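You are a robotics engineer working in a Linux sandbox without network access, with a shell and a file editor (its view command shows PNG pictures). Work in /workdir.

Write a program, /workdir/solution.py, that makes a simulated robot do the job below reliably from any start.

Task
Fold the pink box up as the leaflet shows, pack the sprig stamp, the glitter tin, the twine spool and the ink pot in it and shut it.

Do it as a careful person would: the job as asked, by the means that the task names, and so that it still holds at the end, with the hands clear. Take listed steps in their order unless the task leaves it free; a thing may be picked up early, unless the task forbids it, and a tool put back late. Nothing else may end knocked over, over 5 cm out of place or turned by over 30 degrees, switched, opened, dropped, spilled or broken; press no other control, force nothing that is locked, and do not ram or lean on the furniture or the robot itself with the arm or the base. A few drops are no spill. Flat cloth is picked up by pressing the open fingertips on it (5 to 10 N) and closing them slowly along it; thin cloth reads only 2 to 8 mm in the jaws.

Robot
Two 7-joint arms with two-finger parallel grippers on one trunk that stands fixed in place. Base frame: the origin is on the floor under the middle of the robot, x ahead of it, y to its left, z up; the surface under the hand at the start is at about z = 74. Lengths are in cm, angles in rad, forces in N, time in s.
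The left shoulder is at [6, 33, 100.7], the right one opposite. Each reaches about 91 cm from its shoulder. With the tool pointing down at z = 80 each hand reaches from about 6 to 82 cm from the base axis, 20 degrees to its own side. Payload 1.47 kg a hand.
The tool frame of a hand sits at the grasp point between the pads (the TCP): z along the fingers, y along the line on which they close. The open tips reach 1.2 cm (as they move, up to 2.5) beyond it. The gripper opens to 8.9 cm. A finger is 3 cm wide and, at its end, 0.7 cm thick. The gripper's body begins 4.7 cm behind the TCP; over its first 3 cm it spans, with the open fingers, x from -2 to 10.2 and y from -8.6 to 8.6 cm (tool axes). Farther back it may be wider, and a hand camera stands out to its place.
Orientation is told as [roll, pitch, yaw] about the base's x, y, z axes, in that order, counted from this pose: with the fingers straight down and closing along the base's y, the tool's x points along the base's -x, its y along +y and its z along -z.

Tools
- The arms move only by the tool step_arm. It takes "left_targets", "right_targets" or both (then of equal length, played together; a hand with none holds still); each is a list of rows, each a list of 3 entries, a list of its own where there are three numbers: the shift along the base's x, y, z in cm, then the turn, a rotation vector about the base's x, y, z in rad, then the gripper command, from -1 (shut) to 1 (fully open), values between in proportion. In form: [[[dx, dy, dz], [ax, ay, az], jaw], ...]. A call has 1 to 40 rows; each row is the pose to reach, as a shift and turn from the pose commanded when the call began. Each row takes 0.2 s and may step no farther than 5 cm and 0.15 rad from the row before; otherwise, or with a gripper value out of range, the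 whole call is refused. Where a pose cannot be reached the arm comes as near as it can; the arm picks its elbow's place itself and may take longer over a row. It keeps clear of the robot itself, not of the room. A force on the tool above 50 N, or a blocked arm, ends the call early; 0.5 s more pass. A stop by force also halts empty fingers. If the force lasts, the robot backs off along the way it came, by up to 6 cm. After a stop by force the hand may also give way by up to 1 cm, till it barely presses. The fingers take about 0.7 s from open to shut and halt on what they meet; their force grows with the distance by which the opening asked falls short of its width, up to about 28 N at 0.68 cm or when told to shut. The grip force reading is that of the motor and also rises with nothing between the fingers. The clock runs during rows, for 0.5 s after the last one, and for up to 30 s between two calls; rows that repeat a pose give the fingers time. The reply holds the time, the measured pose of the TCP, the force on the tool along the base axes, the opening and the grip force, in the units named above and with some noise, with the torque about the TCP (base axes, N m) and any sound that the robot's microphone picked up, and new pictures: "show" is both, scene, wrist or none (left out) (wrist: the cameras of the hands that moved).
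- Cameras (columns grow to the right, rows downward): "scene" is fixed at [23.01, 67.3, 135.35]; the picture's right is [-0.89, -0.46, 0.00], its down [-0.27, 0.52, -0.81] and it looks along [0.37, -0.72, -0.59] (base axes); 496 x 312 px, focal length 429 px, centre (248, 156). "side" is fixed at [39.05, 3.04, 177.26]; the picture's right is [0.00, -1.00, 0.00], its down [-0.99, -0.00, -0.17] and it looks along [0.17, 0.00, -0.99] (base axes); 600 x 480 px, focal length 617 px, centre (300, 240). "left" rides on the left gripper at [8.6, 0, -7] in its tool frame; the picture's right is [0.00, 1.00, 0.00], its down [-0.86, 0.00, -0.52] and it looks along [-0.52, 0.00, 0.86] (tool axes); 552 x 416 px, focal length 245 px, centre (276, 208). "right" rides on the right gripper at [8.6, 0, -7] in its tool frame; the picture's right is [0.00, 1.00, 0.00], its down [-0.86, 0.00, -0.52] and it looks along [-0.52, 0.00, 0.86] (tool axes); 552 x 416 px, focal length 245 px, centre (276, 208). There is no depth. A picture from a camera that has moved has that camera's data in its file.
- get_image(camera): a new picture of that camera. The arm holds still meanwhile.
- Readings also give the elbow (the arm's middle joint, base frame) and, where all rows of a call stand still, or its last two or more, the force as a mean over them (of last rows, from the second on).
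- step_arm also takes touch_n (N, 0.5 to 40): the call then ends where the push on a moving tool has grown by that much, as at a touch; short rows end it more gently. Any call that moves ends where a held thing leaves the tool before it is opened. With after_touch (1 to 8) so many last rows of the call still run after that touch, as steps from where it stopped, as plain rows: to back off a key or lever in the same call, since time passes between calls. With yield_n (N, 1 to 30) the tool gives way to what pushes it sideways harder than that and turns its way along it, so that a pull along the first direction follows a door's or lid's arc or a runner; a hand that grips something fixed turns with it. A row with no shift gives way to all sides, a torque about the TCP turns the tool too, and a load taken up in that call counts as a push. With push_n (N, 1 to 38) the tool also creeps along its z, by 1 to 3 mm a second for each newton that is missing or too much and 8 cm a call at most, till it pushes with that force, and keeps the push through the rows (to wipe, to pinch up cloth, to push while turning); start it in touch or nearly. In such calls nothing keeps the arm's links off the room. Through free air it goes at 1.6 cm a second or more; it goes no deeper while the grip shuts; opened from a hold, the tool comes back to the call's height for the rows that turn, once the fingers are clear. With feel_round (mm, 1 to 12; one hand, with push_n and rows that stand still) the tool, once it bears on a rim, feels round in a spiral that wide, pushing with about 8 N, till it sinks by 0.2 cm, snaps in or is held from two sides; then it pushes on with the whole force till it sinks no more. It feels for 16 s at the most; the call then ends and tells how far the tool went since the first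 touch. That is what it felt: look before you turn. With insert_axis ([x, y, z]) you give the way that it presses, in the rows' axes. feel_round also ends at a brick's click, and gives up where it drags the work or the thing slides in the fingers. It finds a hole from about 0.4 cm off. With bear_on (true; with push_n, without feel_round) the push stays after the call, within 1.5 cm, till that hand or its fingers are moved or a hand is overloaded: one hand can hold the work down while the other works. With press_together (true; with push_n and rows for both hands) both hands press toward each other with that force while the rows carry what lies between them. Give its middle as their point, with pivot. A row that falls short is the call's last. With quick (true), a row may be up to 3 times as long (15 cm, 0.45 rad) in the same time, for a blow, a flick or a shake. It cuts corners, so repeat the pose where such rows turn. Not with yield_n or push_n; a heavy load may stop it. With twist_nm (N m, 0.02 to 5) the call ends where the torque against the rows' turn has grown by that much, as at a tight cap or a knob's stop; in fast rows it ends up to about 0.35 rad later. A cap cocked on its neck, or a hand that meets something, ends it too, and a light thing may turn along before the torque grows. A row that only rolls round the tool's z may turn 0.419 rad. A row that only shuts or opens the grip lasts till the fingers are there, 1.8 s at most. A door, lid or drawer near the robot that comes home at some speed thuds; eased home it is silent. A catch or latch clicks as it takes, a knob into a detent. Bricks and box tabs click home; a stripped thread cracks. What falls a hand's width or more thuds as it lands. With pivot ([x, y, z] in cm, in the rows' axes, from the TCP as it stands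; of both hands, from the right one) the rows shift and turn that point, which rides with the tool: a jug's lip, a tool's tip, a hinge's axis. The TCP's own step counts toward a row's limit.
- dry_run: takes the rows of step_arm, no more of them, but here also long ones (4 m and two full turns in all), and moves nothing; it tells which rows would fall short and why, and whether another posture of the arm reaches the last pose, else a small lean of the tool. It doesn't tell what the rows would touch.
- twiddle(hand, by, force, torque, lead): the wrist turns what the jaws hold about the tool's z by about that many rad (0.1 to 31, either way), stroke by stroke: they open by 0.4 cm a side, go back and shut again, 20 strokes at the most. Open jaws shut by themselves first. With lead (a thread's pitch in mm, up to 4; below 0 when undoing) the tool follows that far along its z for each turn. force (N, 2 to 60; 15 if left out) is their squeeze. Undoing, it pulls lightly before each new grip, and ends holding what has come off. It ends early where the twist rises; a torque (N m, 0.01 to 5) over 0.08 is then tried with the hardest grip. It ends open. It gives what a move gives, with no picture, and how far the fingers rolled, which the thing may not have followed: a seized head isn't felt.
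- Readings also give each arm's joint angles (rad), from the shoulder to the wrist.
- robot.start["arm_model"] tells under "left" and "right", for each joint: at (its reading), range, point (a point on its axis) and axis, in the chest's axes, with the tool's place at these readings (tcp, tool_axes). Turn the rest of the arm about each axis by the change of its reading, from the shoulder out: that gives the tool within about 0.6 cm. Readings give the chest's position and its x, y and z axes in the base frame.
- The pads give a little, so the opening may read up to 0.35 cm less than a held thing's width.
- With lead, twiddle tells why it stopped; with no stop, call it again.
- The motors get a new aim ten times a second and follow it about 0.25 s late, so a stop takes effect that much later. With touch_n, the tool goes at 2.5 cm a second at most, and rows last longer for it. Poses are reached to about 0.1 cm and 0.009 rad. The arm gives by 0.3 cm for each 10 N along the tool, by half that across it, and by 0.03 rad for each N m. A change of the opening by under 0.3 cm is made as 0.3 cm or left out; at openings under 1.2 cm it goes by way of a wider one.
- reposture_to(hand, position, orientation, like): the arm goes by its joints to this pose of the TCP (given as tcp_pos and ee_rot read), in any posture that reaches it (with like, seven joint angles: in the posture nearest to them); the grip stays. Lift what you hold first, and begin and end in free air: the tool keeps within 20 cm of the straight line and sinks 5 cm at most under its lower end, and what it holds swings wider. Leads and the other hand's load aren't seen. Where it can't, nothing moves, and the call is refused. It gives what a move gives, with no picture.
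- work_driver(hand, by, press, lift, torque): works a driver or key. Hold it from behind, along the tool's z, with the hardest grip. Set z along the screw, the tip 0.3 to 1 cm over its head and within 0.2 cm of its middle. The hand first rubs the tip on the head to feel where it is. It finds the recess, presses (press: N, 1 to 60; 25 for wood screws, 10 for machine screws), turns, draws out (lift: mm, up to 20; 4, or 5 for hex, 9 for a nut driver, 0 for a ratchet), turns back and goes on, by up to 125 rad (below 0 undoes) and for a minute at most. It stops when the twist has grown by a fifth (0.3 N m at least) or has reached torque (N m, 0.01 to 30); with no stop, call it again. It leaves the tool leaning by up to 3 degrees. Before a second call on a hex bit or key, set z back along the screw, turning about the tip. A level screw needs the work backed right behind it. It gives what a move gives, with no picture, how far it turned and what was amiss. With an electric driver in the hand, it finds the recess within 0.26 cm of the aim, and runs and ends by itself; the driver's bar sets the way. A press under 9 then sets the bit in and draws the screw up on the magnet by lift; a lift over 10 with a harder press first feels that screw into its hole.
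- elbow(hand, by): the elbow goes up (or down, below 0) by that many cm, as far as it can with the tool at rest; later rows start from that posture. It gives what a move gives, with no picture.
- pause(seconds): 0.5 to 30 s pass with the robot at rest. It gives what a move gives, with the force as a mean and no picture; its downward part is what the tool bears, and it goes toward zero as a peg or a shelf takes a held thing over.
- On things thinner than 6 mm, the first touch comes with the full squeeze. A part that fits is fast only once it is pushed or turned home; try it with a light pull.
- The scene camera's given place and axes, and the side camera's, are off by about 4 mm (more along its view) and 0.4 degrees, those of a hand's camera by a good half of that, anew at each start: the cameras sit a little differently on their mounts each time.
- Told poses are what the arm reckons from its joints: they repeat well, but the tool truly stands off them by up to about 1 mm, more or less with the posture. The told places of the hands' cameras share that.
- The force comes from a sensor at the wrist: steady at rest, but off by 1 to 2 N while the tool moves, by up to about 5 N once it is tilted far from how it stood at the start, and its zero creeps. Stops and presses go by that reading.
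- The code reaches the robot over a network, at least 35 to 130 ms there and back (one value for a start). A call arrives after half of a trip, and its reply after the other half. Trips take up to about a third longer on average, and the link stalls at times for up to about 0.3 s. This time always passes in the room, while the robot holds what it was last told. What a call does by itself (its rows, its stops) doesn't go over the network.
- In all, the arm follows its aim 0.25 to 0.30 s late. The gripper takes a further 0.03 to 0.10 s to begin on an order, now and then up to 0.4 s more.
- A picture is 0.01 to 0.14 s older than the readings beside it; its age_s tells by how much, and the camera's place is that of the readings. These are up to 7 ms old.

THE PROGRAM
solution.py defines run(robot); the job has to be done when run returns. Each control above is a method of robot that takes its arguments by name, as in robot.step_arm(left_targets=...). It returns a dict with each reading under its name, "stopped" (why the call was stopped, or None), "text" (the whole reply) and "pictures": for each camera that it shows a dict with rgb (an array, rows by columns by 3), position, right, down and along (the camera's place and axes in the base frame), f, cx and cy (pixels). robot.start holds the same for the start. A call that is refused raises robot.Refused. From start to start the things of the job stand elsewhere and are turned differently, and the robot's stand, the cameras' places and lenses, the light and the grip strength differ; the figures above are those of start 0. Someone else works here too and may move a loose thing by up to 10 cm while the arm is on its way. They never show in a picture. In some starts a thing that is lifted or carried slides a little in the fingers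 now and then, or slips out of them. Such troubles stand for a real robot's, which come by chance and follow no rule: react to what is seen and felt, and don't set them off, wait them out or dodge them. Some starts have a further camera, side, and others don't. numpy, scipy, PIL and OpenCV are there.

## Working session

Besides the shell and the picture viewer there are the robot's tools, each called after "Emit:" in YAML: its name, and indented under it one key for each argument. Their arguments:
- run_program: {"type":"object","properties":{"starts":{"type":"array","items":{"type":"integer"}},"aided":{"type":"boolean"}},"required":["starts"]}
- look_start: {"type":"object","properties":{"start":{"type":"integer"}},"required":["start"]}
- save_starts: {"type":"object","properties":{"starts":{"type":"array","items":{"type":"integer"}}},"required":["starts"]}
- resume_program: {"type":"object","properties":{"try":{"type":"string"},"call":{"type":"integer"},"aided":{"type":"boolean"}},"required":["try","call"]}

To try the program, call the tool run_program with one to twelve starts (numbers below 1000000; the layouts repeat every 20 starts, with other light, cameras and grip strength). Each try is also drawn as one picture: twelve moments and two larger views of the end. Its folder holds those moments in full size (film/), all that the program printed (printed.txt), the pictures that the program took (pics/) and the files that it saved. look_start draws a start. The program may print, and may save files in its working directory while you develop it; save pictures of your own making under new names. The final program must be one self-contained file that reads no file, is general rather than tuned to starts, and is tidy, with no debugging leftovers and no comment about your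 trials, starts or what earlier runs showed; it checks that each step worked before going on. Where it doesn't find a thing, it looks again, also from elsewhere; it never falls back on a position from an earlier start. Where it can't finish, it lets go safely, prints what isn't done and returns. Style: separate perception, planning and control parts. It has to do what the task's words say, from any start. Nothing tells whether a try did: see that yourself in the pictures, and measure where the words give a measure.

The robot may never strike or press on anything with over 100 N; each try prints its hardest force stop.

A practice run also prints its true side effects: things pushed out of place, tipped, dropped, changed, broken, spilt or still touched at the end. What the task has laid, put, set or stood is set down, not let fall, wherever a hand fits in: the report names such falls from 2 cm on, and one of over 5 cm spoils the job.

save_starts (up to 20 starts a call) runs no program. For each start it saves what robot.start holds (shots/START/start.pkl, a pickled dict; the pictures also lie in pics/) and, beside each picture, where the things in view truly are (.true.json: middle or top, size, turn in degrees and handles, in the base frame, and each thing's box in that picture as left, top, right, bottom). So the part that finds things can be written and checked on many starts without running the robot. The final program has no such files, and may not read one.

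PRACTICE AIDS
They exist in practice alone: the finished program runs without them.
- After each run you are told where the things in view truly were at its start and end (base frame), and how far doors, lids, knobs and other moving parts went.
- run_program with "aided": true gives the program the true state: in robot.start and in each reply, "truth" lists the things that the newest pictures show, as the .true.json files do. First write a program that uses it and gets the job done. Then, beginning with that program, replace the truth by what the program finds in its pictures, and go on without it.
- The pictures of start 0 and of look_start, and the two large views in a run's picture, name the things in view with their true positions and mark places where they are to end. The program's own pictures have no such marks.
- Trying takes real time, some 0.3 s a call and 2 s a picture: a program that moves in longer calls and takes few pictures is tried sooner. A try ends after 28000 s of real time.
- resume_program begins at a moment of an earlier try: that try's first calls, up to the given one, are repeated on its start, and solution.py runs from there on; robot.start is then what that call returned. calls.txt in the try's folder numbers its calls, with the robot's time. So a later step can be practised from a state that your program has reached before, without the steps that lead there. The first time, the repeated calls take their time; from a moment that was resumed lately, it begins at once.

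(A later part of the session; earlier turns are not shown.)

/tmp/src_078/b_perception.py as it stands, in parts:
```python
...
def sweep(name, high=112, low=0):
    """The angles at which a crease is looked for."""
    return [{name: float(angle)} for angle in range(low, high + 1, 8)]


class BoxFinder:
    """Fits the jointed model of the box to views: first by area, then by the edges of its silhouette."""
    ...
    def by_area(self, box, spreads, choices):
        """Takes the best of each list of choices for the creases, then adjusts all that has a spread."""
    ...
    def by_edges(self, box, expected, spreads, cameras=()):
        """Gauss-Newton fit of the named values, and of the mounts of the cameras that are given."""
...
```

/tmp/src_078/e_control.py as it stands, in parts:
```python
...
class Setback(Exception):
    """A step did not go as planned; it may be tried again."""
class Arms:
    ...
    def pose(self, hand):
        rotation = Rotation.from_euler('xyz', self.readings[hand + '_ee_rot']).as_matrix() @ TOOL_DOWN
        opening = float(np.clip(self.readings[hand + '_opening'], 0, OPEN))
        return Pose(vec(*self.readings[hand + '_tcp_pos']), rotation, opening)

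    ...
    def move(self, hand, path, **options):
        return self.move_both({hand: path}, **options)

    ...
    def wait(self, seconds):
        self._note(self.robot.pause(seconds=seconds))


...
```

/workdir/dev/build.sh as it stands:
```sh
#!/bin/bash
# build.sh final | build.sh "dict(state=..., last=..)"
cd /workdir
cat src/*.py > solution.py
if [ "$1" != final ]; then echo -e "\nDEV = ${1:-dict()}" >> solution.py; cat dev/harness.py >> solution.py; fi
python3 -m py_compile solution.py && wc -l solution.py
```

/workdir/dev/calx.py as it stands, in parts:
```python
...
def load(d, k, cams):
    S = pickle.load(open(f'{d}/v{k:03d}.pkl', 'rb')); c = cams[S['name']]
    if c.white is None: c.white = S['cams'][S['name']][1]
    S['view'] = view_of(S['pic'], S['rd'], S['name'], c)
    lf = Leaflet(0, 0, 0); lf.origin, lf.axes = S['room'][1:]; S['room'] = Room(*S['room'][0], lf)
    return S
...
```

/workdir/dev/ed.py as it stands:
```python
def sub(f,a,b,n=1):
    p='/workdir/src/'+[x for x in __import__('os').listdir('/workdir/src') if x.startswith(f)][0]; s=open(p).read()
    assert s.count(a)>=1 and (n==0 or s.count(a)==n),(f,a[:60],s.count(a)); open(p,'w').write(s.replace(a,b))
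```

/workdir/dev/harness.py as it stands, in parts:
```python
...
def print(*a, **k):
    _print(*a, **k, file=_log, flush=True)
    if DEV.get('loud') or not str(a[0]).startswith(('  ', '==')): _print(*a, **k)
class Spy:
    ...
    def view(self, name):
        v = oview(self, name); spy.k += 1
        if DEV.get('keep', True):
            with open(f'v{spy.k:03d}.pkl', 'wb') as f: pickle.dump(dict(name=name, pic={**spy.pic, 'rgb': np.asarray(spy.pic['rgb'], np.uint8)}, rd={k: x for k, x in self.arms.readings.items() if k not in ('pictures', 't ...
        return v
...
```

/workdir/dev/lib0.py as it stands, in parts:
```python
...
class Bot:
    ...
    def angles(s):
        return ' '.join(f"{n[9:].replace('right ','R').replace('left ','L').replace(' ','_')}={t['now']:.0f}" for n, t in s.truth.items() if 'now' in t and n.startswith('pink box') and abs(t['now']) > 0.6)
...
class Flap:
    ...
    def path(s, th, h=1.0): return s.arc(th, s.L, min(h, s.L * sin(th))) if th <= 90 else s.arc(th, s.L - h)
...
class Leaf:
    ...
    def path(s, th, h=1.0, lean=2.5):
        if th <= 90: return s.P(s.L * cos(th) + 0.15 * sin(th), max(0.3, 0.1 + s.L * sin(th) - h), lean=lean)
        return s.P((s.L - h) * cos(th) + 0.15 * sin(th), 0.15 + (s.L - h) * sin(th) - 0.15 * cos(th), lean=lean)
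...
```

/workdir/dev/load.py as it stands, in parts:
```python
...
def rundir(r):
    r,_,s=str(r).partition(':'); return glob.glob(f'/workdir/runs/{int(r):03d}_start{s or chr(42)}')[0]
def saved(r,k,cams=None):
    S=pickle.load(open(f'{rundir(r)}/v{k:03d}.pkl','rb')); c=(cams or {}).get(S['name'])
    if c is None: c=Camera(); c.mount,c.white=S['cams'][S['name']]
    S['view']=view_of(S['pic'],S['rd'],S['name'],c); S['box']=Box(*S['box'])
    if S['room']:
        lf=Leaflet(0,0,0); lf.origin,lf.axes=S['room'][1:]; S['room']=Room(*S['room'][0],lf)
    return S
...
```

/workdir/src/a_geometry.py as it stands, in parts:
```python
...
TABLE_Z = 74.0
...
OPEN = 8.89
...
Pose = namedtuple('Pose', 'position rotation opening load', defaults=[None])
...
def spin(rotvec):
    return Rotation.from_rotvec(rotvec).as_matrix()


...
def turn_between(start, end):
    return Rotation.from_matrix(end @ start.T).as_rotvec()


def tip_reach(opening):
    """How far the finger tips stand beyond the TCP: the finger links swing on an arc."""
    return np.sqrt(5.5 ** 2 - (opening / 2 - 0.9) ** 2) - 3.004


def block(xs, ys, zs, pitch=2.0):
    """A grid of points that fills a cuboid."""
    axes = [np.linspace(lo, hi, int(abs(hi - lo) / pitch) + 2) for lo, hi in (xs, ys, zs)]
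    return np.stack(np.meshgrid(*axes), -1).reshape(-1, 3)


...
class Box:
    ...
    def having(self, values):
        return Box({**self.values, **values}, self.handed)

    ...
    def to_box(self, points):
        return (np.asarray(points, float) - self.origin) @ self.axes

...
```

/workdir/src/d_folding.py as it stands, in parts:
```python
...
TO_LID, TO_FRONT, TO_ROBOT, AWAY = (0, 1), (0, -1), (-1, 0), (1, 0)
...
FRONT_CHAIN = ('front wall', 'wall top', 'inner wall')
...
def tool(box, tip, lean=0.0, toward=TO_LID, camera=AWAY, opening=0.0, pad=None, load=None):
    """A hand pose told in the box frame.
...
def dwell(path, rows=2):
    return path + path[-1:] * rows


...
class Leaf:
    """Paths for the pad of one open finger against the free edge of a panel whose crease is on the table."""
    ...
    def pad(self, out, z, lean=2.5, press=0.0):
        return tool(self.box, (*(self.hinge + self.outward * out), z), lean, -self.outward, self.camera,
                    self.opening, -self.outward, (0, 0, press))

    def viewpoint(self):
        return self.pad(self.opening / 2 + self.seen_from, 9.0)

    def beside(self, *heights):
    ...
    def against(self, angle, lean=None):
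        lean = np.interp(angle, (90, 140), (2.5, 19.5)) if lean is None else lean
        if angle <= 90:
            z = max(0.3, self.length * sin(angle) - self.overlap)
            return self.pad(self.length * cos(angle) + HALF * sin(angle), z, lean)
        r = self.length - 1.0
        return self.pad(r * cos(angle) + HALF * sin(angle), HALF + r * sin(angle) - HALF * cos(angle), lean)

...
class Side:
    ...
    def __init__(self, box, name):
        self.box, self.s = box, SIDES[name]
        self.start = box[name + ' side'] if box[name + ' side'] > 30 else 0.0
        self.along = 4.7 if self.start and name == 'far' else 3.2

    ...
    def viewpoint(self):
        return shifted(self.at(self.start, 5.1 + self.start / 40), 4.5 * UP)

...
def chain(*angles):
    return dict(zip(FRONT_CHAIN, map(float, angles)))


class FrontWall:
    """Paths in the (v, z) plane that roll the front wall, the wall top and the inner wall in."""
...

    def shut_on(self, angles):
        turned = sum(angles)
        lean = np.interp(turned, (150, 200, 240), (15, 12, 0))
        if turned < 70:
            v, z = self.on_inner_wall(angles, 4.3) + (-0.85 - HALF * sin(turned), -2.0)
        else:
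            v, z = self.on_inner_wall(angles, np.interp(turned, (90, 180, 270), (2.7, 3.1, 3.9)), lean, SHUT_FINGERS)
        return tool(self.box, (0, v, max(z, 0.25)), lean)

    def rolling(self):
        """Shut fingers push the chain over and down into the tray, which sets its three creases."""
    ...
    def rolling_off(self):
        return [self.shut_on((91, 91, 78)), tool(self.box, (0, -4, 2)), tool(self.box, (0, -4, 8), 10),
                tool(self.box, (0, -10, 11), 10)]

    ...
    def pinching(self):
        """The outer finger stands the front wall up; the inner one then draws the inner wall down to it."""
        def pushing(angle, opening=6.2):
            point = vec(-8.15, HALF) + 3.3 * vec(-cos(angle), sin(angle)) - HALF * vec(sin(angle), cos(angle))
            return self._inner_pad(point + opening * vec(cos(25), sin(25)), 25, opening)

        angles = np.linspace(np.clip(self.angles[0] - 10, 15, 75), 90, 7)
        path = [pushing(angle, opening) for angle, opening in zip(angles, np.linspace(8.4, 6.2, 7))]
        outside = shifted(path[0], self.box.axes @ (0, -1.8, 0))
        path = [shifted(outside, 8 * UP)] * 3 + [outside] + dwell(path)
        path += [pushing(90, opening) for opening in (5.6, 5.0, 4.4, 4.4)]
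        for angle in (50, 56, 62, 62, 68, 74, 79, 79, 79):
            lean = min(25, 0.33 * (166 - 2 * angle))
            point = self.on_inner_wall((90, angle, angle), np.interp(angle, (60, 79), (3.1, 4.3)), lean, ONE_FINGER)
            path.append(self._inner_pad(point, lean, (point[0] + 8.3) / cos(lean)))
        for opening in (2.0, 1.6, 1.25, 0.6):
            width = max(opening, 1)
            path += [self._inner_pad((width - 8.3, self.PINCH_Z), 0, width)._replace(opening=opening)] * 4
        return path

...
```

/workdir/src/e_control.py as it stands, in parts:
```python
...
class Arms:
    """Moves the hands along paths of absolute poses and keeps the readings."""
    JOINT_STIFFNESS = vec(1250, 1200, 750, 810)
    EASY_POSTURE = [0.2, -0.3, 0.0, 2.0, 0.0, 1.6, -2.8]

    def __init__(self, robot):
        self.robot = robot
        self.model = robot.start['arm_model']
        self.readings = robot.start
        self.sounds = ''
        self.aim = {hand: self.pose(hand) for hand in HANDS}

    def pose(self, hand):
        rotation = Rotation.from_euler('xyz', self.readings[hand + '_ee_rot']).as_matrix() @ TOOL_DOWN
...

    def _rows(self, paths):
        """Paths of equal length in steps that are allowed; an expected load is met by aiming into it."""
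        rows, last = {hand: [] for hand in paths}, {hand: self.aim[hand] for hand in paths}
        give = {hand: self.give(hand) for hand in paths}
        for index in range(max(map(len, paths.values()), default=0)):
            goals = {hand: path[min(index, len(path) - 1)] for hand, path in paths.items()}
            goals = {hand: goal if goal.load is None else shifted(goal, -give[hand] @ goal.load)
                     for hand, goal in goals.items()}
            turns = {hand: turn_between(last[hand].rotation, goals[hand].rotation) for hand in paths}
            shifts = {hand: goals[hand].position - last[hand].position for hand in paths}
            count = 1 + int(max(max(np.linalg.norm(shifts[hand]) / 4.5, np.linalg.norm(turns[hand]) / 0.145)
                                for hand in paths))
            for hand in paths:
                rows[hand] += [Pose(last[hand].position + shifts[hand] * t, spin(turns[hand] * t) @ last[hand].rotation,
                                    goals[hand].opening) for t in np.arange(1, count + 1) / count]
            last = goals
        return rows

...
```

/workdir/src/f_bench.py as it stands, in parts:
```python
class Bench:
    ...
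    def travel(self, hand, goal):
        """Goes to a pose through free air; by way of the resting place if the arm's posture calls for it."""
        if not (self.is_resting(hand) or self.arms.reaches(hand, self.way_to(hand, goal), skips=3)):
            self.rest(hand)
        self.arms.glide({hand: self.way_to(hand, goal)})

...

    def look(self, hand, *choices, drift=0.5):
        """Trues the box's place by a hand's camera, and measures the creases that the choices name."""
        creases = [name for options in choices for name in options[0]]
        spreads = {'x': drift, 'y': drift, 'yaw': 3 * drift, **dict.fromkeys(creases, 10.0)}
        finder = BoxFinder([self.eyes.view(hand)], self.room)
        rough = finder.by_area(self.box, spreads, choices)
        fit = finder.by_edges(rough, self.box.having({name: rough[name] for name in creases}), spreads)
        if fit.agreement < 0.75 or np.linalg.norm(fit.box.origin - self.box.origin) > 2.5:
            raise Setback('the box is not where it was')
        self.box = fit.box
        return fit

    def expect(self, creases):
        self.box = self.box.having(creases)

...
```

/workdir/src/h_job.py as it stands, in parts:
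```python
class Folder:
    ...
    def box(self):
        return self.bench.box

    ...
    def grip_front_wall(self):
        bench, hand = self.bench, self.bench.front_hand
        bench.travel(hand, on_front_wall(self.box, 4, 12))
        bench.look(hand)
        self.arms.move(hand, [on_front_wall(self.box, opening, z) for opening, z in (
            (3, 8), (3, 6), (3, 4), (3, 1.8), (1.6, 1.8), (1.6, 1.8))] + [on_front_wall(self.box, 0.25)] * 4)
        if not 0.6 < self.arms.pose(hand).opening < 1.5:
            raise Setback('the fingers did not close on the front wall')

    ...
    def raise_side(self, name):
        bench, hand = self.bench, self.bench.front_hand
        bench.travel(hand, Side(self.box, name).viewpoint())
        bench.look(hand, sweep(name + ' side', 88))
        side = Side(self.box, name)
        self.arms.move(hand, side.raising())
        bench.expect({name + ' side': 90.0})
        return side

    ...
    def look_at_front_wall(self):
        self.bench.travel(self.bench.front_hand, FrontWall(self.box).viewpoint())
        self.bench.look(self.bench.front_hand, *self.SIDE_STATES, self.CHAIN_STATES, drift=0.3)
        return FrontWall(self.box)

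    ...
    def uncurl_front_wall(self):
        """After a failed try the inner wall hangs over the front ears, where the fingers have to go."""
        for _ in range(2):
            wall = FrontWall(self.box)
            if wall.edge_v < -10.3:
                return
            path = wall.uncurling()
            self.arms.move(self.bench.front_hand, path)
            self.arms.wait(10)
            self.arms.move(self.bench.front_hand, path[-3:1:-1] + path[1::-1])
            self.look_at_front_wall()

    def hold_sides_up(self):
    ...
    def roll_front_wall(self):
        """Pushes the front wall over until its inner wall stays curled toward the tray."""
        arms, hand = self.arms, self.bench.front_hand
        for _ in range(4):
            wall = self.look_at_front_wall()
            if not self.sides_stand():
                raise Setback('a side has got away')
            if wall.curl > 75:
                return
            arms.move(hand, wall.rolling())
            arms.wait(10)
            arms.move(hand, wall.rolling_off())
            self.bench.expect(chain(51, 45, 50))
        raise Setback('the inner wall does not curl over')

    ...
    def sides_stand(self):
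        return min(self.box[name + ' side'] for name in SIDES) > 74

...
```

View /workdir/v/m.png

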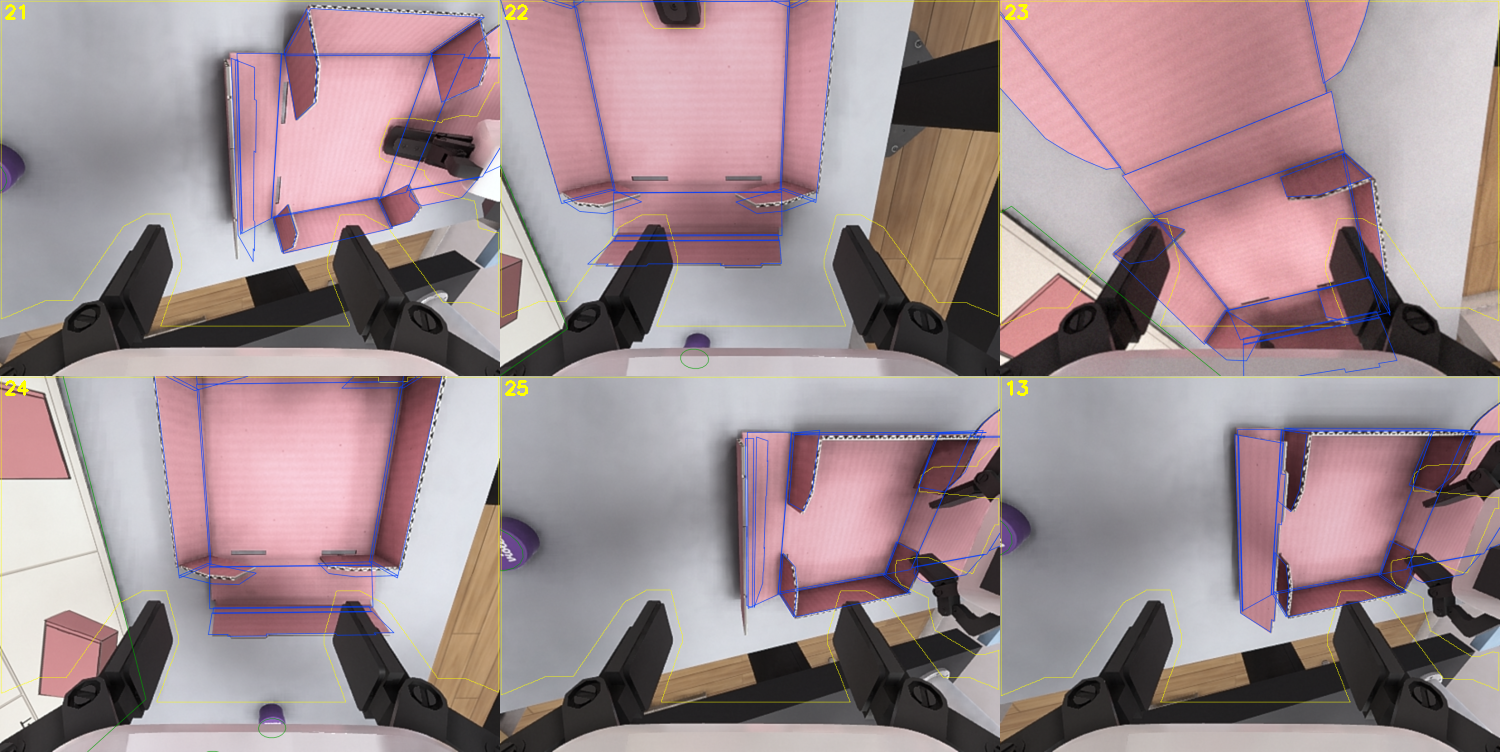

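```bash
cd /workdir; cat > dev/t_side.py <<'E'
exec(open('/workdir/dev/load.py').read())
import re,os
def look(S,choices,drift=.5,free=()):
    creases=[n for o in choices for n in o[0]]
    spreads={'x':drift,'y':drift,'yaw':3*drift,**dict.fromkeys(list(creases)+list(free),10.)}
    f=BoxFinder([S['view']],S['room']); r=f.by_area(S['box'],spreads,choices)
    return f.by_edges(r,S['box'].having({n:r[n] for n in creases}),spreads)
for run in ['85:36','82:15','82:14','82:17','82:19','82:36','82:0','82:1','82:16']:
    for l in open(rundir(run)+'/log.txt'):
        m=re.match(r'\s+look v(\d+) c\d+ F .*?([NF])side=\S+ ±\d+$',l)
        if not m: continue
        S=saved(run,int(m.group(1))); name=('near' if m.group(2)=='N' else 'far')+' side'
        t=S['truth'].get('pink box'); out=[]
        for free in ((),FRONT_CHAIN):
            fit=look(S,[sweep(name,88)],free=free); b=fit.box
            out.append(f"{-b.to_box(t['centre'])[:2]} {b[name]:.0f} ch {[round(b[n]) for n in FRONT_CHAIN]} sd {fit.spread['y']:.2f}")
        print(run,m.group(1),name[:3],'prior',-S['box'].to_box(t['centre'])[:2],*out,sep=' | ')
E
python3 dev/t_side.py
```

```text
85:36 | 9 | nea | prior | [-0.1  -0.09] | [-0.12 -0.08] 53 ch [14, 29, 42] sd 0.03 | [-0.13 -0.09] 53 ch [15, 29, 42] sd 0.05
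85:36 | 11 | far | prior | [0.14 0.  ] | [-0.09 -0.05] 53 ch [14, 29, 42] sd 0.04 | [-0.09 -0.06] 53 ch [16, 29, 42] sd 0.06
85:36 | 22 | nea | prior | [-0.11 -0.06] | [-0.12 -0.98] 53 ch [21, 38, 36] sd 0.06 | [-0.11 -0.13] 53 ch [15, 35, 33] sd 0.05
85:36 | 24 | far | prior | [0.14 0.07] | [ 0.2  -0.95] 60 ch [21, 38, 36] sd 0.05 | [ 0.2  -0.08] 60 ch [0, 37, 35] sd 0.06
82:15 | 40 | far | prior | [-0.24  0.07] | [0.07 0.11] -0 ch [0, 5, -1] sd 0.05 | [0.07 0.11] -0 ch [1, 0, -3] sd 0.05
82:15 | 41 | nea | prior | [0.07 0.11] | [0.01 0.15] 0 ch [0, 5, -1] sd 0.05 | [0.01 0.15] 0 ch [0, 1, -2] sd 0.05
82:15 | 44 | nea | prior | [0.06 0.2 ] | [0.1  0.14] 53 ch [21, 10, 10] sd 0.04 | [0.1  0.14] 53 ch [20, 10, 11] sd 0.04
82:15 | 46 | far | prior | [-0.17 -0.08] | [0.09 0.19] 52 ch [21, 10, 10] sd 0.04 | [0.09 0.17] 52 ch [21, 12, 13] sd 0.05
82:14 | 34 | far | prior | [ 0.24 -0.17] | [ 0.04 -0.17] 25 ch [0, -1, -1] sd 0.06 | [ 0.05 -0.  ] 25 ch [1, -2, 0] sd 0.10
82:14 | 35 | nea | prior | [ 0.04 -0.17] | [-0.07 -0.07] -0 ch [0, -1, -1] sd 0.05 | [-0.08 -0.03] -0 ch [1, -2, 0] sd 0.05
82:14 | 38 | nea | prior | [-0.1   0.07] | [-0.06  0.1 ] 51 ch [21, 13, 6] sd 0.04 | [-0.06  0.08] 51 ch [20, 13, 7] sd 0.04
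82:14 | 40 | far | prior | [ 0.13 -0.09] | [-0.09  0.01] 52 ch [21, 13, 6] sd 0.04 | [-0.09  0.01] 52 ch [21, 14, 8] sd 0.05
82:14 | 48 | nea | prior | [0.04 0.11] | [0.03 0.15] 54 ch [50, 46, 43] sd 0.04 | [ 0.04 -0.05] 53 ch [54, 47, 40] sd 0.06
82:17 | 32 | far | prior | [-0.02  0.06] | [ 0.1  -0.14] 0 ch [2, -2, -2] sd 0.04 | [ 0.1  -0.12] -0 ch [1, -2, 0] sd 0.05
82:17 | 33 | nea | prior | [ 0.1  -0.14] | [ 0.05 -0.17] -0 ch [2, -2, -2] sd 0.05 | [ 0.05 -0.15] -0 ch [1, -2, 0] sd 0.05
82:17 | 36 | nea | prior | [ 0.12 -0.05] | [ 0.15 -0.06] 50 ch [16, 14, 13] sd 0.04 | [ 0.15 -0.07] 51 ch [16, 17, 16] sd 0.04
82:17 | 38 | far | prior | [-0.05  0.14] | [ 0.12 -0.  ] 51 ch [16, 14, 13] sd 0.04 | [ 0.11 -0.03] 51 ch [16, 15, 16] sd 0.05
82:19 | 37 | far | prior | [ 0.13 -0.01] | [-0.1   0.13] 0 ch [1, -2, 4] sd 0.05 | [-0.04  0.17] 26 ch [2, -6, 2] sd 0.10
82:19 | 38 | nea | prior | [-0.1   0.13] | [-0.15  0.07] 0 ch [1, -2, 4] sd 0.06 | [-0.15  0.04] -0 ch [1, -4, 3] sd 0.05
82:19 | 41 | nea | prior | [-0.16  0.08] | [-0.16  0.08] 52 ch [20, 12, 12] sd 0.04 | [-0.16  0.06] 52 ch [19, 13, 14] sd 0.04
82:19 | 43 | far | prior | [-0.13 -0.01] | [-0.12  0.13] 54 ch [20, 12, 12] sd 0.04 | [-0.12  0.13] 54 ch [20, 11, 13] sd 0.05
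82:36 | 37 | far | prior | [0.09 0.01] | [-0.14 -0.16] -0 ch [-1, 2, 0] sd 0.05 | [-0.14 -0.15] -0 ch [2, -2, -2] sd 0.05
82:36 | 38 | nea | prior | [-0.14 -0.16] | [-0.1 -0.2] 0 ch [-1, 2, 0] sd 0.04 | [-0.1 -0.2] 0 ch [0, -1, 0] sd 0.04
82:36 | 41 | nea | prior | [-0.12 -0.11] | [-0.15 -0.09] 51 ch [19, 11, 11] sd 0.04 | [-0.15 -0.1 ] 52 ch [19, 11, 12] sd 0.04
82:36 | 43 | far | prior | [ 0.12 -0.  ] | [-0.05 -0.08] 54 ch [19, 11, 11] sd 0.04 | [-0.05 -0.09] 54 ch [20, 11, 13] sd 0.05
82:36 | 51 | nea | prior | [-0.07 -0.12] | [-0.13 -0.17] 54 ch [49, 52, 36] sd 0.03 | [-0.12 -0.25] 54 ch [51, 53, 36] sd 0.06
82:36 | 62 | nea | prior | [-0.08 -0.17] | [-0.16 -0.16] 54 ch [37, 63, 41] sd 0.03 | [-0.15 -0.16] 54 ch [37, 61, 45] sd 0.05
82:0 | 33 | far | prior | [-0.14 -0.08] | [ 0.16 -0.01] 0 ch [3, -2, -4] sd 0.05 | [ 0.15 -0.03] 0 ch [1, -1, -1] sd 0.05
82:0 | 34 | nea | prior | [ 0.26 -0.02] | [ 0.21 -0.06] 0 ch [3, -2, -4] sd 0.05 | [ 0.21 -0.08] -0 ch [1, -1, -1] sd 0.05
82:0 | 37 | nea | prior | [ 0.16 -0.03] | [ 0.22 -0.04] 52 ch [21, 11, 10] sd 0.03 | [ 0.22 -0.04] 52 ch [21, 14, 13] sd 0.04
82:0 | 39 | far | prior | [-0.17 -0.06] | [0.2  0.02] 51 ch [21, 11, 10] sd 0.04 | [0.2  0.03] 51 ch [22, 11, 11] sd 0.05
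82:1 | 31 | far | prior | [-0.08  0.14] | [ 0.07 -0.13] -0 ch [1, -4, 1] sd 0.05 | [ 0.07 -0.1 ] 0 ch [0, -4, 3] sd 0.05
82:1 | 32 | nea | prior | [ 0.07 -0.13] | [ 0.05 -0.1 ] -0 ch [1, -4, 1] sd 0.05 | [ 0.04 -0.08] -0 ch [1, -4, 2] sd 0.05
82:1 | 35 | nea | prior | [ 0.13 -0.1 ] | [ 0.09 -0.13] 51 ch [18, 13, 12] sd 0.04 | [ 0.09 -0.15] 51 ch [18, 16, 15] sd 0.04
82:1 | 37 | far | prior | [-0.08  0.15] | [ 0.09 -0.12] 51 ch [18, 13, 12] sd 0.04 | [ 0.08 -0.12] 50 ch [18, 14, 14] sd 0.05
82:16 | 40 | far | prior | [0.12 0.09] | [-0.03 -0.01] -0 ch [1, -2, 0] sd 0.05 | [-0.03 -0.01] -0 ch [1, -3, 1] sd 0.05
82:16 | 41 | nea | prior | [-0.03 -0.01] | [-0.08 -0.  ] -0 ch [1, -2, 0] sd 0.04 | [-0.08  0.01] -0 ch [1, -3, 1] sd 0.05
82:16 | 44 | nea | prior | [-0.02 -0.08] | [ 0.01 -0.05] 50 ch [18, 12, 12] sd 0.03 | [ 0.01 -0.06] 50 ch [18, 15, 15] sd 0.04
82:16 | 46 | far | prior | [-0.01 -0.02] | [-0.09 -0.03] 52 ch [18, 12, 12] sd 0.04 | [-0.09 -0.04] 52 ch [19, 14, 14] sd 0.05
```

```bash
cd /workdir; cat dev/ed.py; cat > /tmp/e1.py <<'E'
exec(open('/workdir/dev/ed.py').read())
sub('d', "if box[name + ' side'] > 30 else 0.0", "if box[name + ' side'] > 40 else 0.0")
sub('d', '''    def viewpoint(self):
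        return tool(self.box, (0, -14.0, 12.0), 16, opening=OPEN)
''', '''    def viewpoints(self):
        """Two, as the inner wall may stand edge-on to one."""
        return tool(self.box, (0, -20.0, 11.0), 30, opening=OPEN), tool(self.box, (0, -14.0, 12.0), 16, opening=OPEN)
''')
sub('d', '''    def shut_on(self, angles):''', '''    def standing(self):
        """A pad on the wall top stands the front wall up, where the inner wall has curled without it."""
        bend = Leaf(self.box, (0, -8.15), TO_FRONT, 5.0)
        return dwell([bend.pad(9.0, z) for z in (9.0, 0.4)] + [bend.against(angle) for angle in range(10, 91, 8)])

    def shut_on(self, angles):''')
sub('d', "angles = np.linspace(np.clip(self.angles[0] - 10, 15, 75), 90, 7)", "angles = np.linspace(min(self.angles[0] - 10, 75), 90, 7)")
sub('e', '''    EASY_POSTURE = [0.2, -0.3, 0.0, 2.0, 0.0, 1.6, -2.8]
''', '''    EASY_POSTURE = [0.2, -0.3, 0.0, 2.0, 0.0, 1.6, -2.8]
    MAX_SHIFT, MAX_TURN, MAX_SINK = 4.5, 0.145, 0.9
''')
sub('e', '''    def _rows(self, paths):''', '''    def _steps_between(self, start, goal):
        """Among things that stand on the table a hand sinks slowly, so that a stop by force comes in time."""
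        shift = goal.position - start.position
        low = lowest_tip(goal) < TABLE_Z + 6.0
        return 1 + int(max(np.linalg.norm(shift) / self.MAX_SHIFT, -shift[2] * low / self.MAX_SINK,
                           np.linalg.norm(turn_between(start.rotation, goal.rotation)) / self.MAX_TURN))

    def _rows(self, paths):''')
sub('e', '''            turns = {hand: turn_between(last[hand].rotation, goals[hand].rotation) for hand in paths}
            shifts = {hand: goals[hand].position - last[hand].position for hand in paths}
            count = 1 + int(max(max(np.linalg.norm(shifts[hand]) / 4.5, np.linalg.norm(turns[hand]) / 0.145)
                                for hand in paths))
            for hand in paths:
                rows[hand] += [Pose(last[hand].position + shifts[hand] * t, spin(turns[hand] * t) @ last[hand].rotation,
                                    goals[hand].opening) for t in np.arange(1, count + 1) / count]
''', '''            count = max(self._steps_between(last[hand], goals[hand]) for hand in paths)
            for hand, goal in goals.items():
                start = last[hand]
                shift, turn = goal.position - start.position, turn_between(start.rotation, goal.rotation)
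                rows[hand] += [Pose(start.position + shift * t, spin(turn * t) @ start.rotation, goal.opening)
                               for t in np.arange(1, count + 1) / count]
''')
sub('a', '''def block(xs''', '''def lowest_tip(pose):
    return pose.position[2] + pose.rotation[2, 2] * tip_reach(pose.opening) - abs(pose.rotation[2, 1]) * pose.opening / 2


def block(xs''')
sub('f', "def look(self, hand, *choices, drift=0.5):", "def look(self, hand, *choices, drift=0.5, earlier=()):")
sub('f', "finder = BoxFinder([self.eyes.view(hand)], self.room)\n        rough", "finder = BoxFinder([*earlier, self.eyes.view(hand)], self.room)\n        rough")
sub('h', "bench.look(hand, sweep(name + ' side', 88))", "bench.look(hand, sweep(name + ' side', 88), [chain(*FrontWall(self.box).angles)])")
sub('h', '''        self.bench.travel(self.bench.front_hand, FrontWall(self.box).viewpoint())
        self.bench.look(self.bench.front_hand, *self.SIDE_STATES, self.CHAIN_STATES, drift=0.3)
''', '''        bench, hand = self.bench, self.bench.front_hand
        outer, inner = FrontWall(self.box).viewpoints()
        bench.travel(hand, outer)
        first = bench.eyes.view(hand)
        bench.travel(hand, inner)
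        bench.look(hand, *self.SIDE_STATES, self.CHAIN_STATES, drift=0.3, earlier=[first])
''')
sub('h', '''            self.arms.move(self.bench.front_hand, path[-3:1:-1] + path[1::-1])
            self.look_at_front_wall()
''', '''            self.arms.move(self.bench.front_hand, path[::-1])
            self.bench.expect(chain(15, 32, 40))
            self.look_at_front_wall()
''')
sub('h', '''        """Pushes the front wall over until its inner wall stays curled toward the tray."""
        arms, hand = self.arms, self.bench.front_hand
        for _ in range(4):
            wall = self.look_at_front_wall()
            if not self.sides_stand():
                raise Setback('a side has got away')
            if wall.curl > 75:
                return
            arms.move(hand, wall.rolling())
            arms.wait(10)
            arms.move(hand, wall.rolling_off())
            self.bench.expect(chain(51, 45, 50))
''', '''        """Pushes the front wall over until it stays up, with its inner wall curled toward the tray."""
        arms, hand = self.arms, self.bench.front_hand
        for _ in range(5):
            wall = self.look_at_front_wall()
            if not self.sides_stand():
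                raise Setback('a side has got away')
            stays_up = self.box['front wall'] > 38
            if stays_up and wall.curl > 75:
                return
            if not stays_up and wall.curl > 55:
                there, back = wall.standing(), wall.standing()[::-1]
            else:
                there, back = wall.rolling(), wall.rolling_off()
            arms.move(hand, there)
            arms.wait(10)
            arms.move(hand, back)
            self.bench.expect(chain(51, 45, 50))
''')
E
python3 /tmp/e1.py; cat src/c_planning.py src/g_items.py
```

```text
def sub(f,a,b,n=1):
    p='/workdir/src/'+[x for x in __import__('os').listdir('/workdir/src') if x.startswith(f)][0]; s=open(p).read()
    assert s.count(a)>=1 and (n==0 or s.count(a)==n),(f,a[:60],s.count(a)); open(p,'w').write(s.replace(a,b))


# ======================================================================================
# Planning: travel and the items
# ======================================================================================

Grasp = namedtuple('Grasp', 'yaw tilt width')


def heading(rotation, hand):
    """The tool's turn about the vertical, counted within the range of that hand's wrist."""
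    _, _, z, w = Rotation.from_matrix(rotation @ TOOL_DOWN).as_quat()
    return HANDS[hand] * ((HANDS[hand] * np.degrees(2 * np.arctan2(z, w)) + 50) % 360 - 50)


def orientation(yaw, pitch=0.0):
    return about_z(yaw) @ spin((0, np.radians(pitch), 0)) @ TOOL_DOWN


def between(hand, start, end):
    """A straight way to a pose that turns the wrist the way round that it can go."""
    yaws = [heading(pose.rotation, hand) for pose in (start, end)]
    leans = [turn_between(TOOL_DOWN, about_z(-yaw) @ pose.rotation) for yaw, pose in zip(yaws, (start, end))]
    count = 1 + int(max(abs(yaws[1] - yaws[0]) / 7.5, np.linalg.norm(end.position - start.position) / 3.5))
    return [Pose(start.position + (end.position - start.position) * t,
                 about_z(yaws[0] + (yaws[1] - yaws[0]) * t) @ spin(leans[0] + (leans[1] - leans[0]) * t) @ TOOL_DOWN,
                 end.opening) for t in np.arange(1, count + 1) / count]


def through(hand, poses):
    legs = [(start, end) for start, end in zip(poses, poses[1:])
            if not (np.allclose(start.position, end.position) and np.allclose(start.rotation, end.rotation))]
    return [pose for leg in legs for pose in between(hand, *leg)] or poses[-1:]


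def shifted(pose, shift):
    return pose._replace(position=pose.position + shift, load=None)


def at_height(pose, height):
    """The pose raised, where it is lower, to a height above the table."""
    return shifted(pose, UP * max(0.0, TABLE_Z + height - pose.position[2]))


def rest_pose(hand):
    """Out of the way, with the camera over the table's near edge and a view of that half of it."""
    return Pose(vec(40, 27 * HANDS[hand], TABLE_Z + 36), orientation(10 * HANDS[hand], 8), OPEN)


class Obstacles:
    """What a hand has to keep clear of."""

    def __init__(self, room, box, items=()):
        self.room = room
        shares = np.linspace(0, 1, 12)[:, None, None]
        clouds = []
        for outline in box.outlines().values():
            rim = (outline + (np.roll(outline, -1, 0) - outline) * shares).reshape(-1, 3)
            clouds += [outline.mean(0) + (rim - outline.mean(0)) * k for k in (1.0, 0.75, 0.5, 0.25)]
        for item in items:
            shape = ITEMS[item.name]
            clouds += [item.position + footprint(shape, item.yaw) + UP * shape.height * k for k in (0.5, 1.0)]
        points = np.vstack(clouds)
        self.tree = cKDTree(np.vstack([points[points[:, 2] > TABLE_Z + 0.5], np.zeros((1, 3))]))

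    def clearance(self, poses):
        points = np.vstack([part for pose in poses for part in hand_parts(pose)])
        return min(self.room.distance(points).min(), self.tree.query(points, distance_upper_bound=5.0)[0].min())

    def clearest(self, ways, enough=2.0):
        """The first of the ways that is clear enough, or else the clearest."""
        clearances = []
        for way in ways:
            clearances.append(self.clearance(way))
            if clearances[-1] >= enough:
                break
        return ways[int(np.argmax(clearances))]


def travel_path(hand, start, goal, obstacles):
    """Up, across and down to a pose, as low as is clear; where need be, in front of the leaflet."""
    front = obstacles.room.leaflet.origin[0] - 12
    ways = []
    for height in (12, 18, 26):
        top, over = at_height(start, height), at_height(goal, height)
        for detour in ([], [shifted(pose, vec(min(0.0, front - pose.position[0]), 0, 0)) for pose in (top, over)]):
            ways.append(through(hand, [top] + detour + [over]))
    way = obstacles.clearest(ways)
    lift = [at_height(start, way[0].position[2] - TABLE_Z)] if start.position[2] < TABLE_Z + 11 else []
    return lift + way + between(hand, way[-1], goal)


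def grasp_pose(grasp, place, slack=0.0, height=0.0):
    """The hand round an item whose foot is at a place, the lowest finger corner just off the surface."""
    rotation = orientation(grasp.yaw, grasp.tilt)
    along = rotation[:, 2]
    tip = place + along * (1, 1, 0) + UP * (0.35 + 1.55 * abs(sin(grasp.tilt)) + height)
    return Pose(tip - along * tip_reach(grasp.width), rotation, float(np.clip(grasp.width + slack, 0, OPEN)))


def grasp_choices(hand, item, shoulder, obstacles):
    """Grasps that keep clear, the upright ones first. A tilt leans the hand back toward its shoulder."""
    shape = ITEMS[item.name]
    bearing = np.degrees(np.arctan2(*(item.position - shoulder)[1::-1]))
    if shape.round:
        turns = [(bearing + 15 * k, shape.width) for k in range(24)]
    else:
        turns = [(item.yaw + 90 * k, shape.length if k % 2 else shape.width) for k in range(4)]
    choices = []
    for yaw, width in turns:
        facing = cos(yaw - bearing)
        turn = HANDS[hand] * heading(orientation(yaw), hand)
        if not -25 < turn < 280:
            continue
        twist = turn - HANDS[hand] * bearing
        for tilt in (0, 10, 20, 30, 40, 50) if abs(facing) > 0.45 else (0,):
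            grasp = Grasp(yaw, -tilt * np.sign(facing), width)
            pose = grasp_pose(grasp, item.position, 2.4)
            if np.vstack(hand_parts(pose)[4:])[:, 2].min() > TABLE_Z + 1.5:
                room = min(obstacles.clearance([pose, shifted(pose, 6 * UP)]), 2.0)
                if room > 0.5:
                    cost = tilt + 8 * (2 - room) + abs(twist - 60) / 30 + 20 * (width > shape.width)
                    choices.append((cost, grasp))
    return [grasp for _, grasp in sorted(choices)]


def carry_path(hand, start, goal, obstacles):
    """A low way for a held item: straight, or out to the side and along a lane nearer to the robot.

    It leads over the top only where no low way is clear.
    """
    room, s = obstacles.room, HANDS[hand]
    ways = [between(hand, start, goal)]
    for out in (-99, 30, 35, 40):
        wide = shifted(start, vec(0, s * max(0.0, out - s * start.position[1]), 0))
        for lane in (room.leaflet.origin[0] - 11, min(goal.position[0], start.position[0]), room.edge + 4):
            first, second = (shifted(pose, vec(min(0.0, lane - pose.position[0]), 0, 0)) for pose in (wide, goal))
            for rotation in (start.rotation, goal.rotation, TOOL_DOWN):
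                ways.append(through(hand, [start, wide, first, first._replace(rotation=rotation),
                                           second._replace(rotation=rotation), second, goal]))
    at_ends = obstacles.clearance([start, goal]) - 0.2
    low = obstacles.clearest(ways, min(at_ends, 1.8))
    high = [through(hand, [start, at_height(start, z), at_height(goal, z), goal]) for z in (12, 20, 28)]
    return obstacles.clearest([low] + high, min(at_ends, 0.9))


BLANK_MIDDLE = 6.9
WORK_ZONE = [(-17.5, 17.5, -17, 38), (-10, 10, -21, 0), (-4, 7, -24, 43.5)]


def work_place(box, room):
    """The box square to the table, between the near edge and the leaflet, where both hands reach all of it."""
    side = np.sign(sin(box['yaw']))
    strip = room.leaflet.origin[0] - room.edge
    x = room.edge + np.clip(min(0.48 * strip, 54 - room.edge), 14.2, 20)
    return box.having({'x': x, 'y': -side * np.interp(x, (44, 56), (BLANK_MIDDLE, 3.0)),
                       'yaw': box['yaw'] + wrap(90 * side - box['yaw'])})


def slide_stages(box, goal):
    """The box on its way to a place: it turns about the blank's middle first, then it shifts."""
    middle = box.to_world((0, BLANK_MIDDLE, 0))
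    turned = []
    for yaw in np.linspace(box['yaw'], goal['yaw'], 2 + int(abs(goal['yaw'] - box['yaw']) / 4))[1:]:
        x, y, _ = middle - BLANK_MIDDLE * vec(cos(yaw), sin(yaw), 0)
        turned.append(box.having({'x': x, 'y': y, 'yaw': yaw}))
    start = turned[-1].origin
    count = 2 + int(np.linalg.norm(goal.origin - start) / 1.2)
    return turned + [goal.having({'x': x, 'y': y}) for x, y, _ in np.linspace(start, goal.origin, count)[1:]]


def room_to_spare(points, box, goal):
    """How far points on the table are from all that the blank sweeps and the hands need at its place."""
    def outside(local, u0, u1, v0, v1):
        u, v = local[..., 0], local[..., 1]
        return np.hypot(np.maximum(0, np.maximum(u0 - u, u - u1)), np.maximum(0, np.maximum(v0 - v, v - v1)))

    gaps = [outside(goal.to_box(points), *zone) for zone in WORK_ZONE]
    gaps += [outside(stage.to_box(points), *zone) for stage in [box] + slide_stages(box, goal)
             for zone in ((-13.6, 13.6, -14, 27.5), (-9, 9, -18.3, 32))]
    return np.min(gaps, 0)


def is_in_the_way(item, box, goal):
    return room_to_spare(item.position, box, goal) < ITEMS[item.name].length / 2


def parking_places(hand, item, others, room, box, goal, reach=74.5):
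    """Free places on a hand's side of the table, the best first: roomy, near by and not far out."""
    places = block((room.edge + 5, reach), HANDS[hand] * vec(15, 54), (TABLE_Z, TABLE_Z), 1.5)[::2]
    places = places[[room.on_table(place, 3.5) for place in places]]
    spare = np.minimum(room_to_spare(places, box, goal), room.distance(places) - 4)
    for other in others:
        spare = np.minimum(spare, np.linalg.norm(places - other.position, axis=1) - 4)
    cost = (np.linalg.norm(places - item.position, axis=1) + 20 * np.maximum(0, 5.5 - spare)
            + 5 * np.maximum(0, places[:, 0] - 66))
    order = np.argsort(cost)
    return places[order][spare[order] > ITEMS[item.name].length / 2 + 0.5]


class Carrier:
    """Picks the items up and sets them down."""
    CARRY_HEIGHT, OVER_WALL = 2.9, 5.6

    def __init__(self, bench):
        self.bench, self.arms = bench, bench.arms
        self.held = None
        self.way_back = []

    def choose_grasp(self, item):
        """A hand and a grasp that reach the item; the hand on its side is asked first."""
        bench = self.bench
        obstacles = bench.obstacles(without=item)
        for hand in sorted(HANDS, key=lambda each: -HANDS[each] * item.position[1]):
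            bench.rest(*(other for other in HANDS if other != hand))
            for grasp in grasp_choices(hand, item, self.arms.shoulder(hand), obstacles)[:40]:
                way = travel_path(hand, self.arms.aim[hand], grasp_pose(grasp, item.position, 2.4, 6), obstacles)
                if self.arms.reaches(hand, way + [grasp_pose(grasp, item.position + vec(1, 0, 0), 2.4)]):
                    return hand, grasp
        raise Setback(f'no grasp reaches the {item.name}')

    def pick(self, item):
        """Takes an item after a last look from above it. Returns the hand, the item as then seen, and the grasp."""
        bench, arms = self.bench, self.arms
        hand, grasp = self.choose_grasp(item)
        bench.travel(hand, grasp_pose(grasp, item.position, OPEN, 6))
        seen = [other for other in find_items([bench.eyes.view(hand)], bench.room)
                if np.linalg.norm(other.position - item.position) < 2.5]
        if not seen:
            raise Setback(f'the {item.name} is not where it was')
        bench.items = [other for other in bench.items if other is not item]
        if not ITEMS[item.name].round:
            grasp = grasp._replace(yaw=grasp.yaw + wrap(seen[0].yaw - item.yaw, 90))
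        item = item._replace(position=seen[0].position, yaw=seen[0].yaw)
        arms.glide({hand: [grasp_pose(grasp, item.position, 2.4, height) for height in (6, 6, 4, 2.8)]})
        if arms.move(hand, [grasp_pose(grasp, item.position, 2.4)], touch=8):
            raise Setback(f'the fingers met something at the {item.name}')
        arms.move(hand, [grasp_pose(grasp, item.position, slack) for slack in (1.2, 0.4, -1.2, -1.2, -1.2)])
        if abs(arms.pose(hand).opening - grasp.width + 0.15) > 0.7:
            arms.move(hand, [grasp_pose(grasp, item.position, 2.4)] * 3)
            raise Setback(f'the fingers did not close on the {item.name}')
        self.held, self.way_back = hand, []
        self.carry(hand, [grasp_pose(grasp, item.position, -1.2, height) for height in (0.8, self.CARRY_HEIGHT)])
        return hand, item, grasp

    def carry(self, hand, path):
        width = self.arms.pose(hand).opening
        self.arms.glide({hand: path}, holding=True)
        if self.arms.pose(hand).opening < width - 0.8:
            raise Setback('the item has slipped out')

    def set_down(self, hand, grasp, place, slack):
        """Lowers the held item until it bears on what is under it, and lets go."""
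        arms = self.arms
        arms.move(hand, [grasp_pose(grasp, place, -1.2, -0.3)], touch=3, holding=True)
        height = arms.pose(hand).position[2] - grasp_pose(grasp, place).position[2]
        if height > 1.5:
            self.carry(hand, [grasp_pose(grasp, place, -1.2, height + 1)])
            raise Setback('the item met something on its way down')
        height = max(height, 0.0)
        arms.move(hand, [grasp_pose(grasp, place, slack, height)] * 3)
        self.held = None
        arms.glide({hand: [grasp_pose(grasp, place, slack, height + up) for up in (1.5, 4, 7)]})

    def park(self, hand, item, grasp, goal):
        """Sets the held item down at a free place that is out of the work's way."""
        bench = self.bench
        for place in parking_places(hand, item, bench.items, bench.room, bench.box, goal)[:40:2]:
            for turn in (0, 30, 60, -30):
                turned = grasp._replace(yaw=grasp.yaw + turn * HANDS[hand])
                down = grasp_pose(turned, place, 2.0)
                way = carry_path(hand, self.arms.aim[hand], grasp_pose(turned, place, -1.2, self.CARRY_HEIGHT),
                                 bench.obstacles())
                if bench.obstacles().clearance([down]) > 1 and self.arms.reaches(hand, way + [down]):
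                    self.carry(hand, way)
                    self.set_down(hand, turned, place, 2.0)
                    bench.items.append(item._replace(position=place, yaw=item.yaw + turn * HANDS[hand]))
                    return
        raise Setback(f'there is no free place for the {item.name}')

    def clear_for(self, goal):
        """Parks the items that lie where the box is to go or the hands have to work."""
        bench = self.bench
        for item in sorted(bench.items, key=lambda each: -abs(each.position[1])):
            if is_in_the_way(item, bench.box, goal):
                self.park(*self.pick(item), goal)

    def stow(self, hand, item, grasp):
        """Takes the held item low to the tray's side, then over the wall to its slot."""
        bench = self.bench
        front = hand == bench.front_hand
        bench.look(bench.lid_hand if front else bench.front_hand, sweep('back wall', 88, 24), drift=1.0)
        box = bench.box
        u, v = free_slot(box, item, bench.items)
        grasp = grasp._replace(yaw=box['yaw'] + 180 * front)
        gate = box.to_world((u, -14, 0) if front else (-16, min(v, 0), 0))
        self.carry(hand, carry_path(hand, self.arms.aim[hand], grasp_pose(grasp, gate, -1.2, self.CARRY_HEIGHT),
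                                    bench.obstacles()))
        bench.look(bench.lid_hand if front else bench.front_hand, drift=0.3)
        slot = bench.box.to_world((u, v, CARD))
        corners = [self.arms.aim[hand], grasp_pose(grasp, gate, -1.2, self.OVER_WALL),
                   grasp_pose(grasp, slot, -1.2, self.OVER_WALL - CARD)]
        if not self.arms.reaches(hand, through(hand, corners) + [grasp_pose(grasp, slot)]):
            raise Setback(f'the {hand} hand does not reach into the tray')
        self.way_back = corners[::-1]
        self.carry(hand, through(hand, corners))
        self.set_down(hand, grasp, slot, 0.9)

    def pack(self):
        """Packs items until all four are seen in the tray. One that needs a tilted hand is fetched first."""
        bench = self.bench
        for _ in range(3 * len(ITEMS)):
            bench.survey(sweep('back wall', 88, 24))
            loose = [item for item in bench.items if not in_tray(bench.box, item)]
            if not loose:
                bench.packed = True
                return
            item = min(loose, key=lambda each: np.linalg.norm(each.position - bench.box.origin))
            hand, item, grasp = self.pick(item)
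            if grasp.tilt:
                self.park(hand, item, grasp, bench.box)
            else:
                self.stow(hand, item, grasp)
        raise Setback('the items do not stay in the tray')

    def let_go(self):
        """Takes a held item back out of the tray, and sets it down on the table under it."""
        hand, self.held = self.held, None
        if hand and self.arms.pose(hand).opening > 2.9:
            if self.way_back:
                self.arms.move(hand, self.way_back)
            pose = self.arms.aim[hand]
            self.arms.move(hand, [shifted(pose, UP * (TABLE_Z + 2.2 - pose.position[2]))], touch=3)
            self.arms.move(hand, [self.arms.aim[hand]._replace(opening=self.arms.pose(hand).opening + 1)] * 3)
```

```bash
cd /workdir; dev/build.sh "dict(state='/workdir/runs/082_start36/v046.pkl', then=2, last=2, retries=2)"
```

```text
2269 solution.py
```

Emit:
resume_program:
  try: "082_start36"
  call: 259
  aided: true

```text
start 36: the program ran to its end; ended at 1086 s after 245 calls; force stops 0; side effects: none; picture: runs/086_start36/film.png
truly, at the start (base frame, cm): pink box middle [51.3, 2.7, 74.1], turned -151.0 degrees; sprig stamp middle [53.0, -34.4, 75.1], turned 39.0 degrees; pink box inside top [51.4, 2.6, 74.3], turned -151.0 degrees; glitter tin middle [62.7, 27.7, 75.0], turned -153.0 degrees; twine spool middle [82.8, -28.2, 75.0], turned -1.0 degrees; ink pot middle [56.0, 34.1, 75.0], turned 1.0 degrees; pink box inner wall middle [43.8, 16.3, 74.1], turned to 0.0 degrees (shut 90.0, open 0.0); pink box wall top middle [45.0, 14.1, 74.1], turned to -0.0 degrees (shut 90.0, open 0.0); pink box front wall middle [46.3, 11.8, 74.1], turned to -0.0 degrees (shut 90.0, open 0.0); pink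 box right back ear middle [46.8, -11.6, 74.1], turned to 0.0 degrees (shut 90.0, open 0.0); pink box right front ear middle [36.6, 6.8, 74.1], turned to -0.0 degrees (shut 90.0, open 0.0); pink box right lid wing middle [52.7, -20.1, 74.1], turned to 0.0 degrees (shut 90.0, open 0.0); pink box left front ear middle [55.7, 17.4, 74.1], turned to -0.0 degrees (shut 90.0, open 0.0); pink box right side middle [41.8, -2.6, 74.1], turned to 0.0 degrees (shut 90.0, open 0.0); pink box left side middle [60.9, 8.0, 74.1], turned to 0.0 degrees (shut 90.0, open 0.0); pink box lid middle [61.2, -15.0, 74.1], turned to 0.0 degrees (shut 90.0, open 0.0)
truly, at the end (base frame, cm): pink box middle [53.2, -0.9, 74.2], turned 177.0 degrees; sprig stamp middle [44.6, -42.3, 75.1], turned 37.0 degrees; pink box inside top [53.2, -1.0, 74.3], turned 177.0 degrees; glitter tin middle [64.0, 40.8, 75.0], turned -152.0 degrees; twine spool middle [82.8, -28.2, 75.0], turned -1.0 degrees; ink pot middle [56.0, 34.1, 75.0], turned 1.0 degrees; pink box right lid wing middle [42.4, -21.0, 74.2], turned to 0.0 degrees (shut 90.0, open 0.0); pink box right back ear middle [45.0, -8.3, 77.5], turned to 90.7 degrees (shut 90.0, open 0.0); pink box lid flap middle [51.8, -30.6, 74.2], turned to 0.0 degrees (shut 90.0, open 0.0); pink box inner wall middle [53.8, 11.7, 78.0], turned to 38.9 degrees (shut 90.0, open 0.0); pink box right front ear middle [45.9, 7.4, 77.7], turned to 88.2 degrees (shut 90.0, open 0.0); pink box lid middle [52.3, -21.2, 74.1], turned to -0.0 degrees (shut 90.0, open 0.0); pink box wall top middle [53.8, 11.8, 75.5], turned to 44.8 degrees (shut 90.0, open 0.0); pink box back wall middle [52.8, -11.3, 74.2], turned to -0.0 degrees (shut 90.0, open 0.0); pink box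 front wall middle [53.7, 9.5, 74.7], turned to 13.7 degrees (shut 90.0, open 0.0); pink box left lid wing middle [62.2, -21.9, 74.2], turned to 0.1 degrees (shut 90.0, open 0.0)
truly, parts that move: pink box inner wall turns from 90 (shut) to 0 (open) degrees: 0 at the start, 0 to 57.8 on the way, 38.9 at the end; pink box wall top turns from 90 (shut) to 0 (open) degrees: -0 at the start, -0 to 69.2 on the way, 44.8 at the end; pink box front wall turns from 90 (shut) to 0 (open) degrees: -0 at the start, -0.3 to 77.6 on the way, 13.7 at the end; pink box right back ear turns from 90 (shut) to 0 (open) degrees: 0 at the start, 0 to 136 on the way, 90.7 at the end; pink box right front ear turns from 90 (shut) to 0 (open) degrees: -0 at the start, -0 to 96.9 on the way, 88.2 at the end; pink box right lid wing turns from 90 (shut) to 0 (open) degrees: 0 at the start, 0 to 0 on the way, 0 at the end; pink box left front ear turns from 90 (shut) to 0 (open) degrees: -0 at the start, -0 to 96.9 on the way, 80.3 at the end; pink box right side turns from 90 (shut) to 0 (open) degrees: 0 at the start, 0 to 92 on the way, 53.6 at the end
Could not raise the sides and roll the front wall in yet: a side has got away
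Could not raise the sides and roll the front wall in yet: the fingers did not close on the front wall
Could not raise the sides and roll the front wall in yet: a side has got away
end call 504 t 1086 views 57
```

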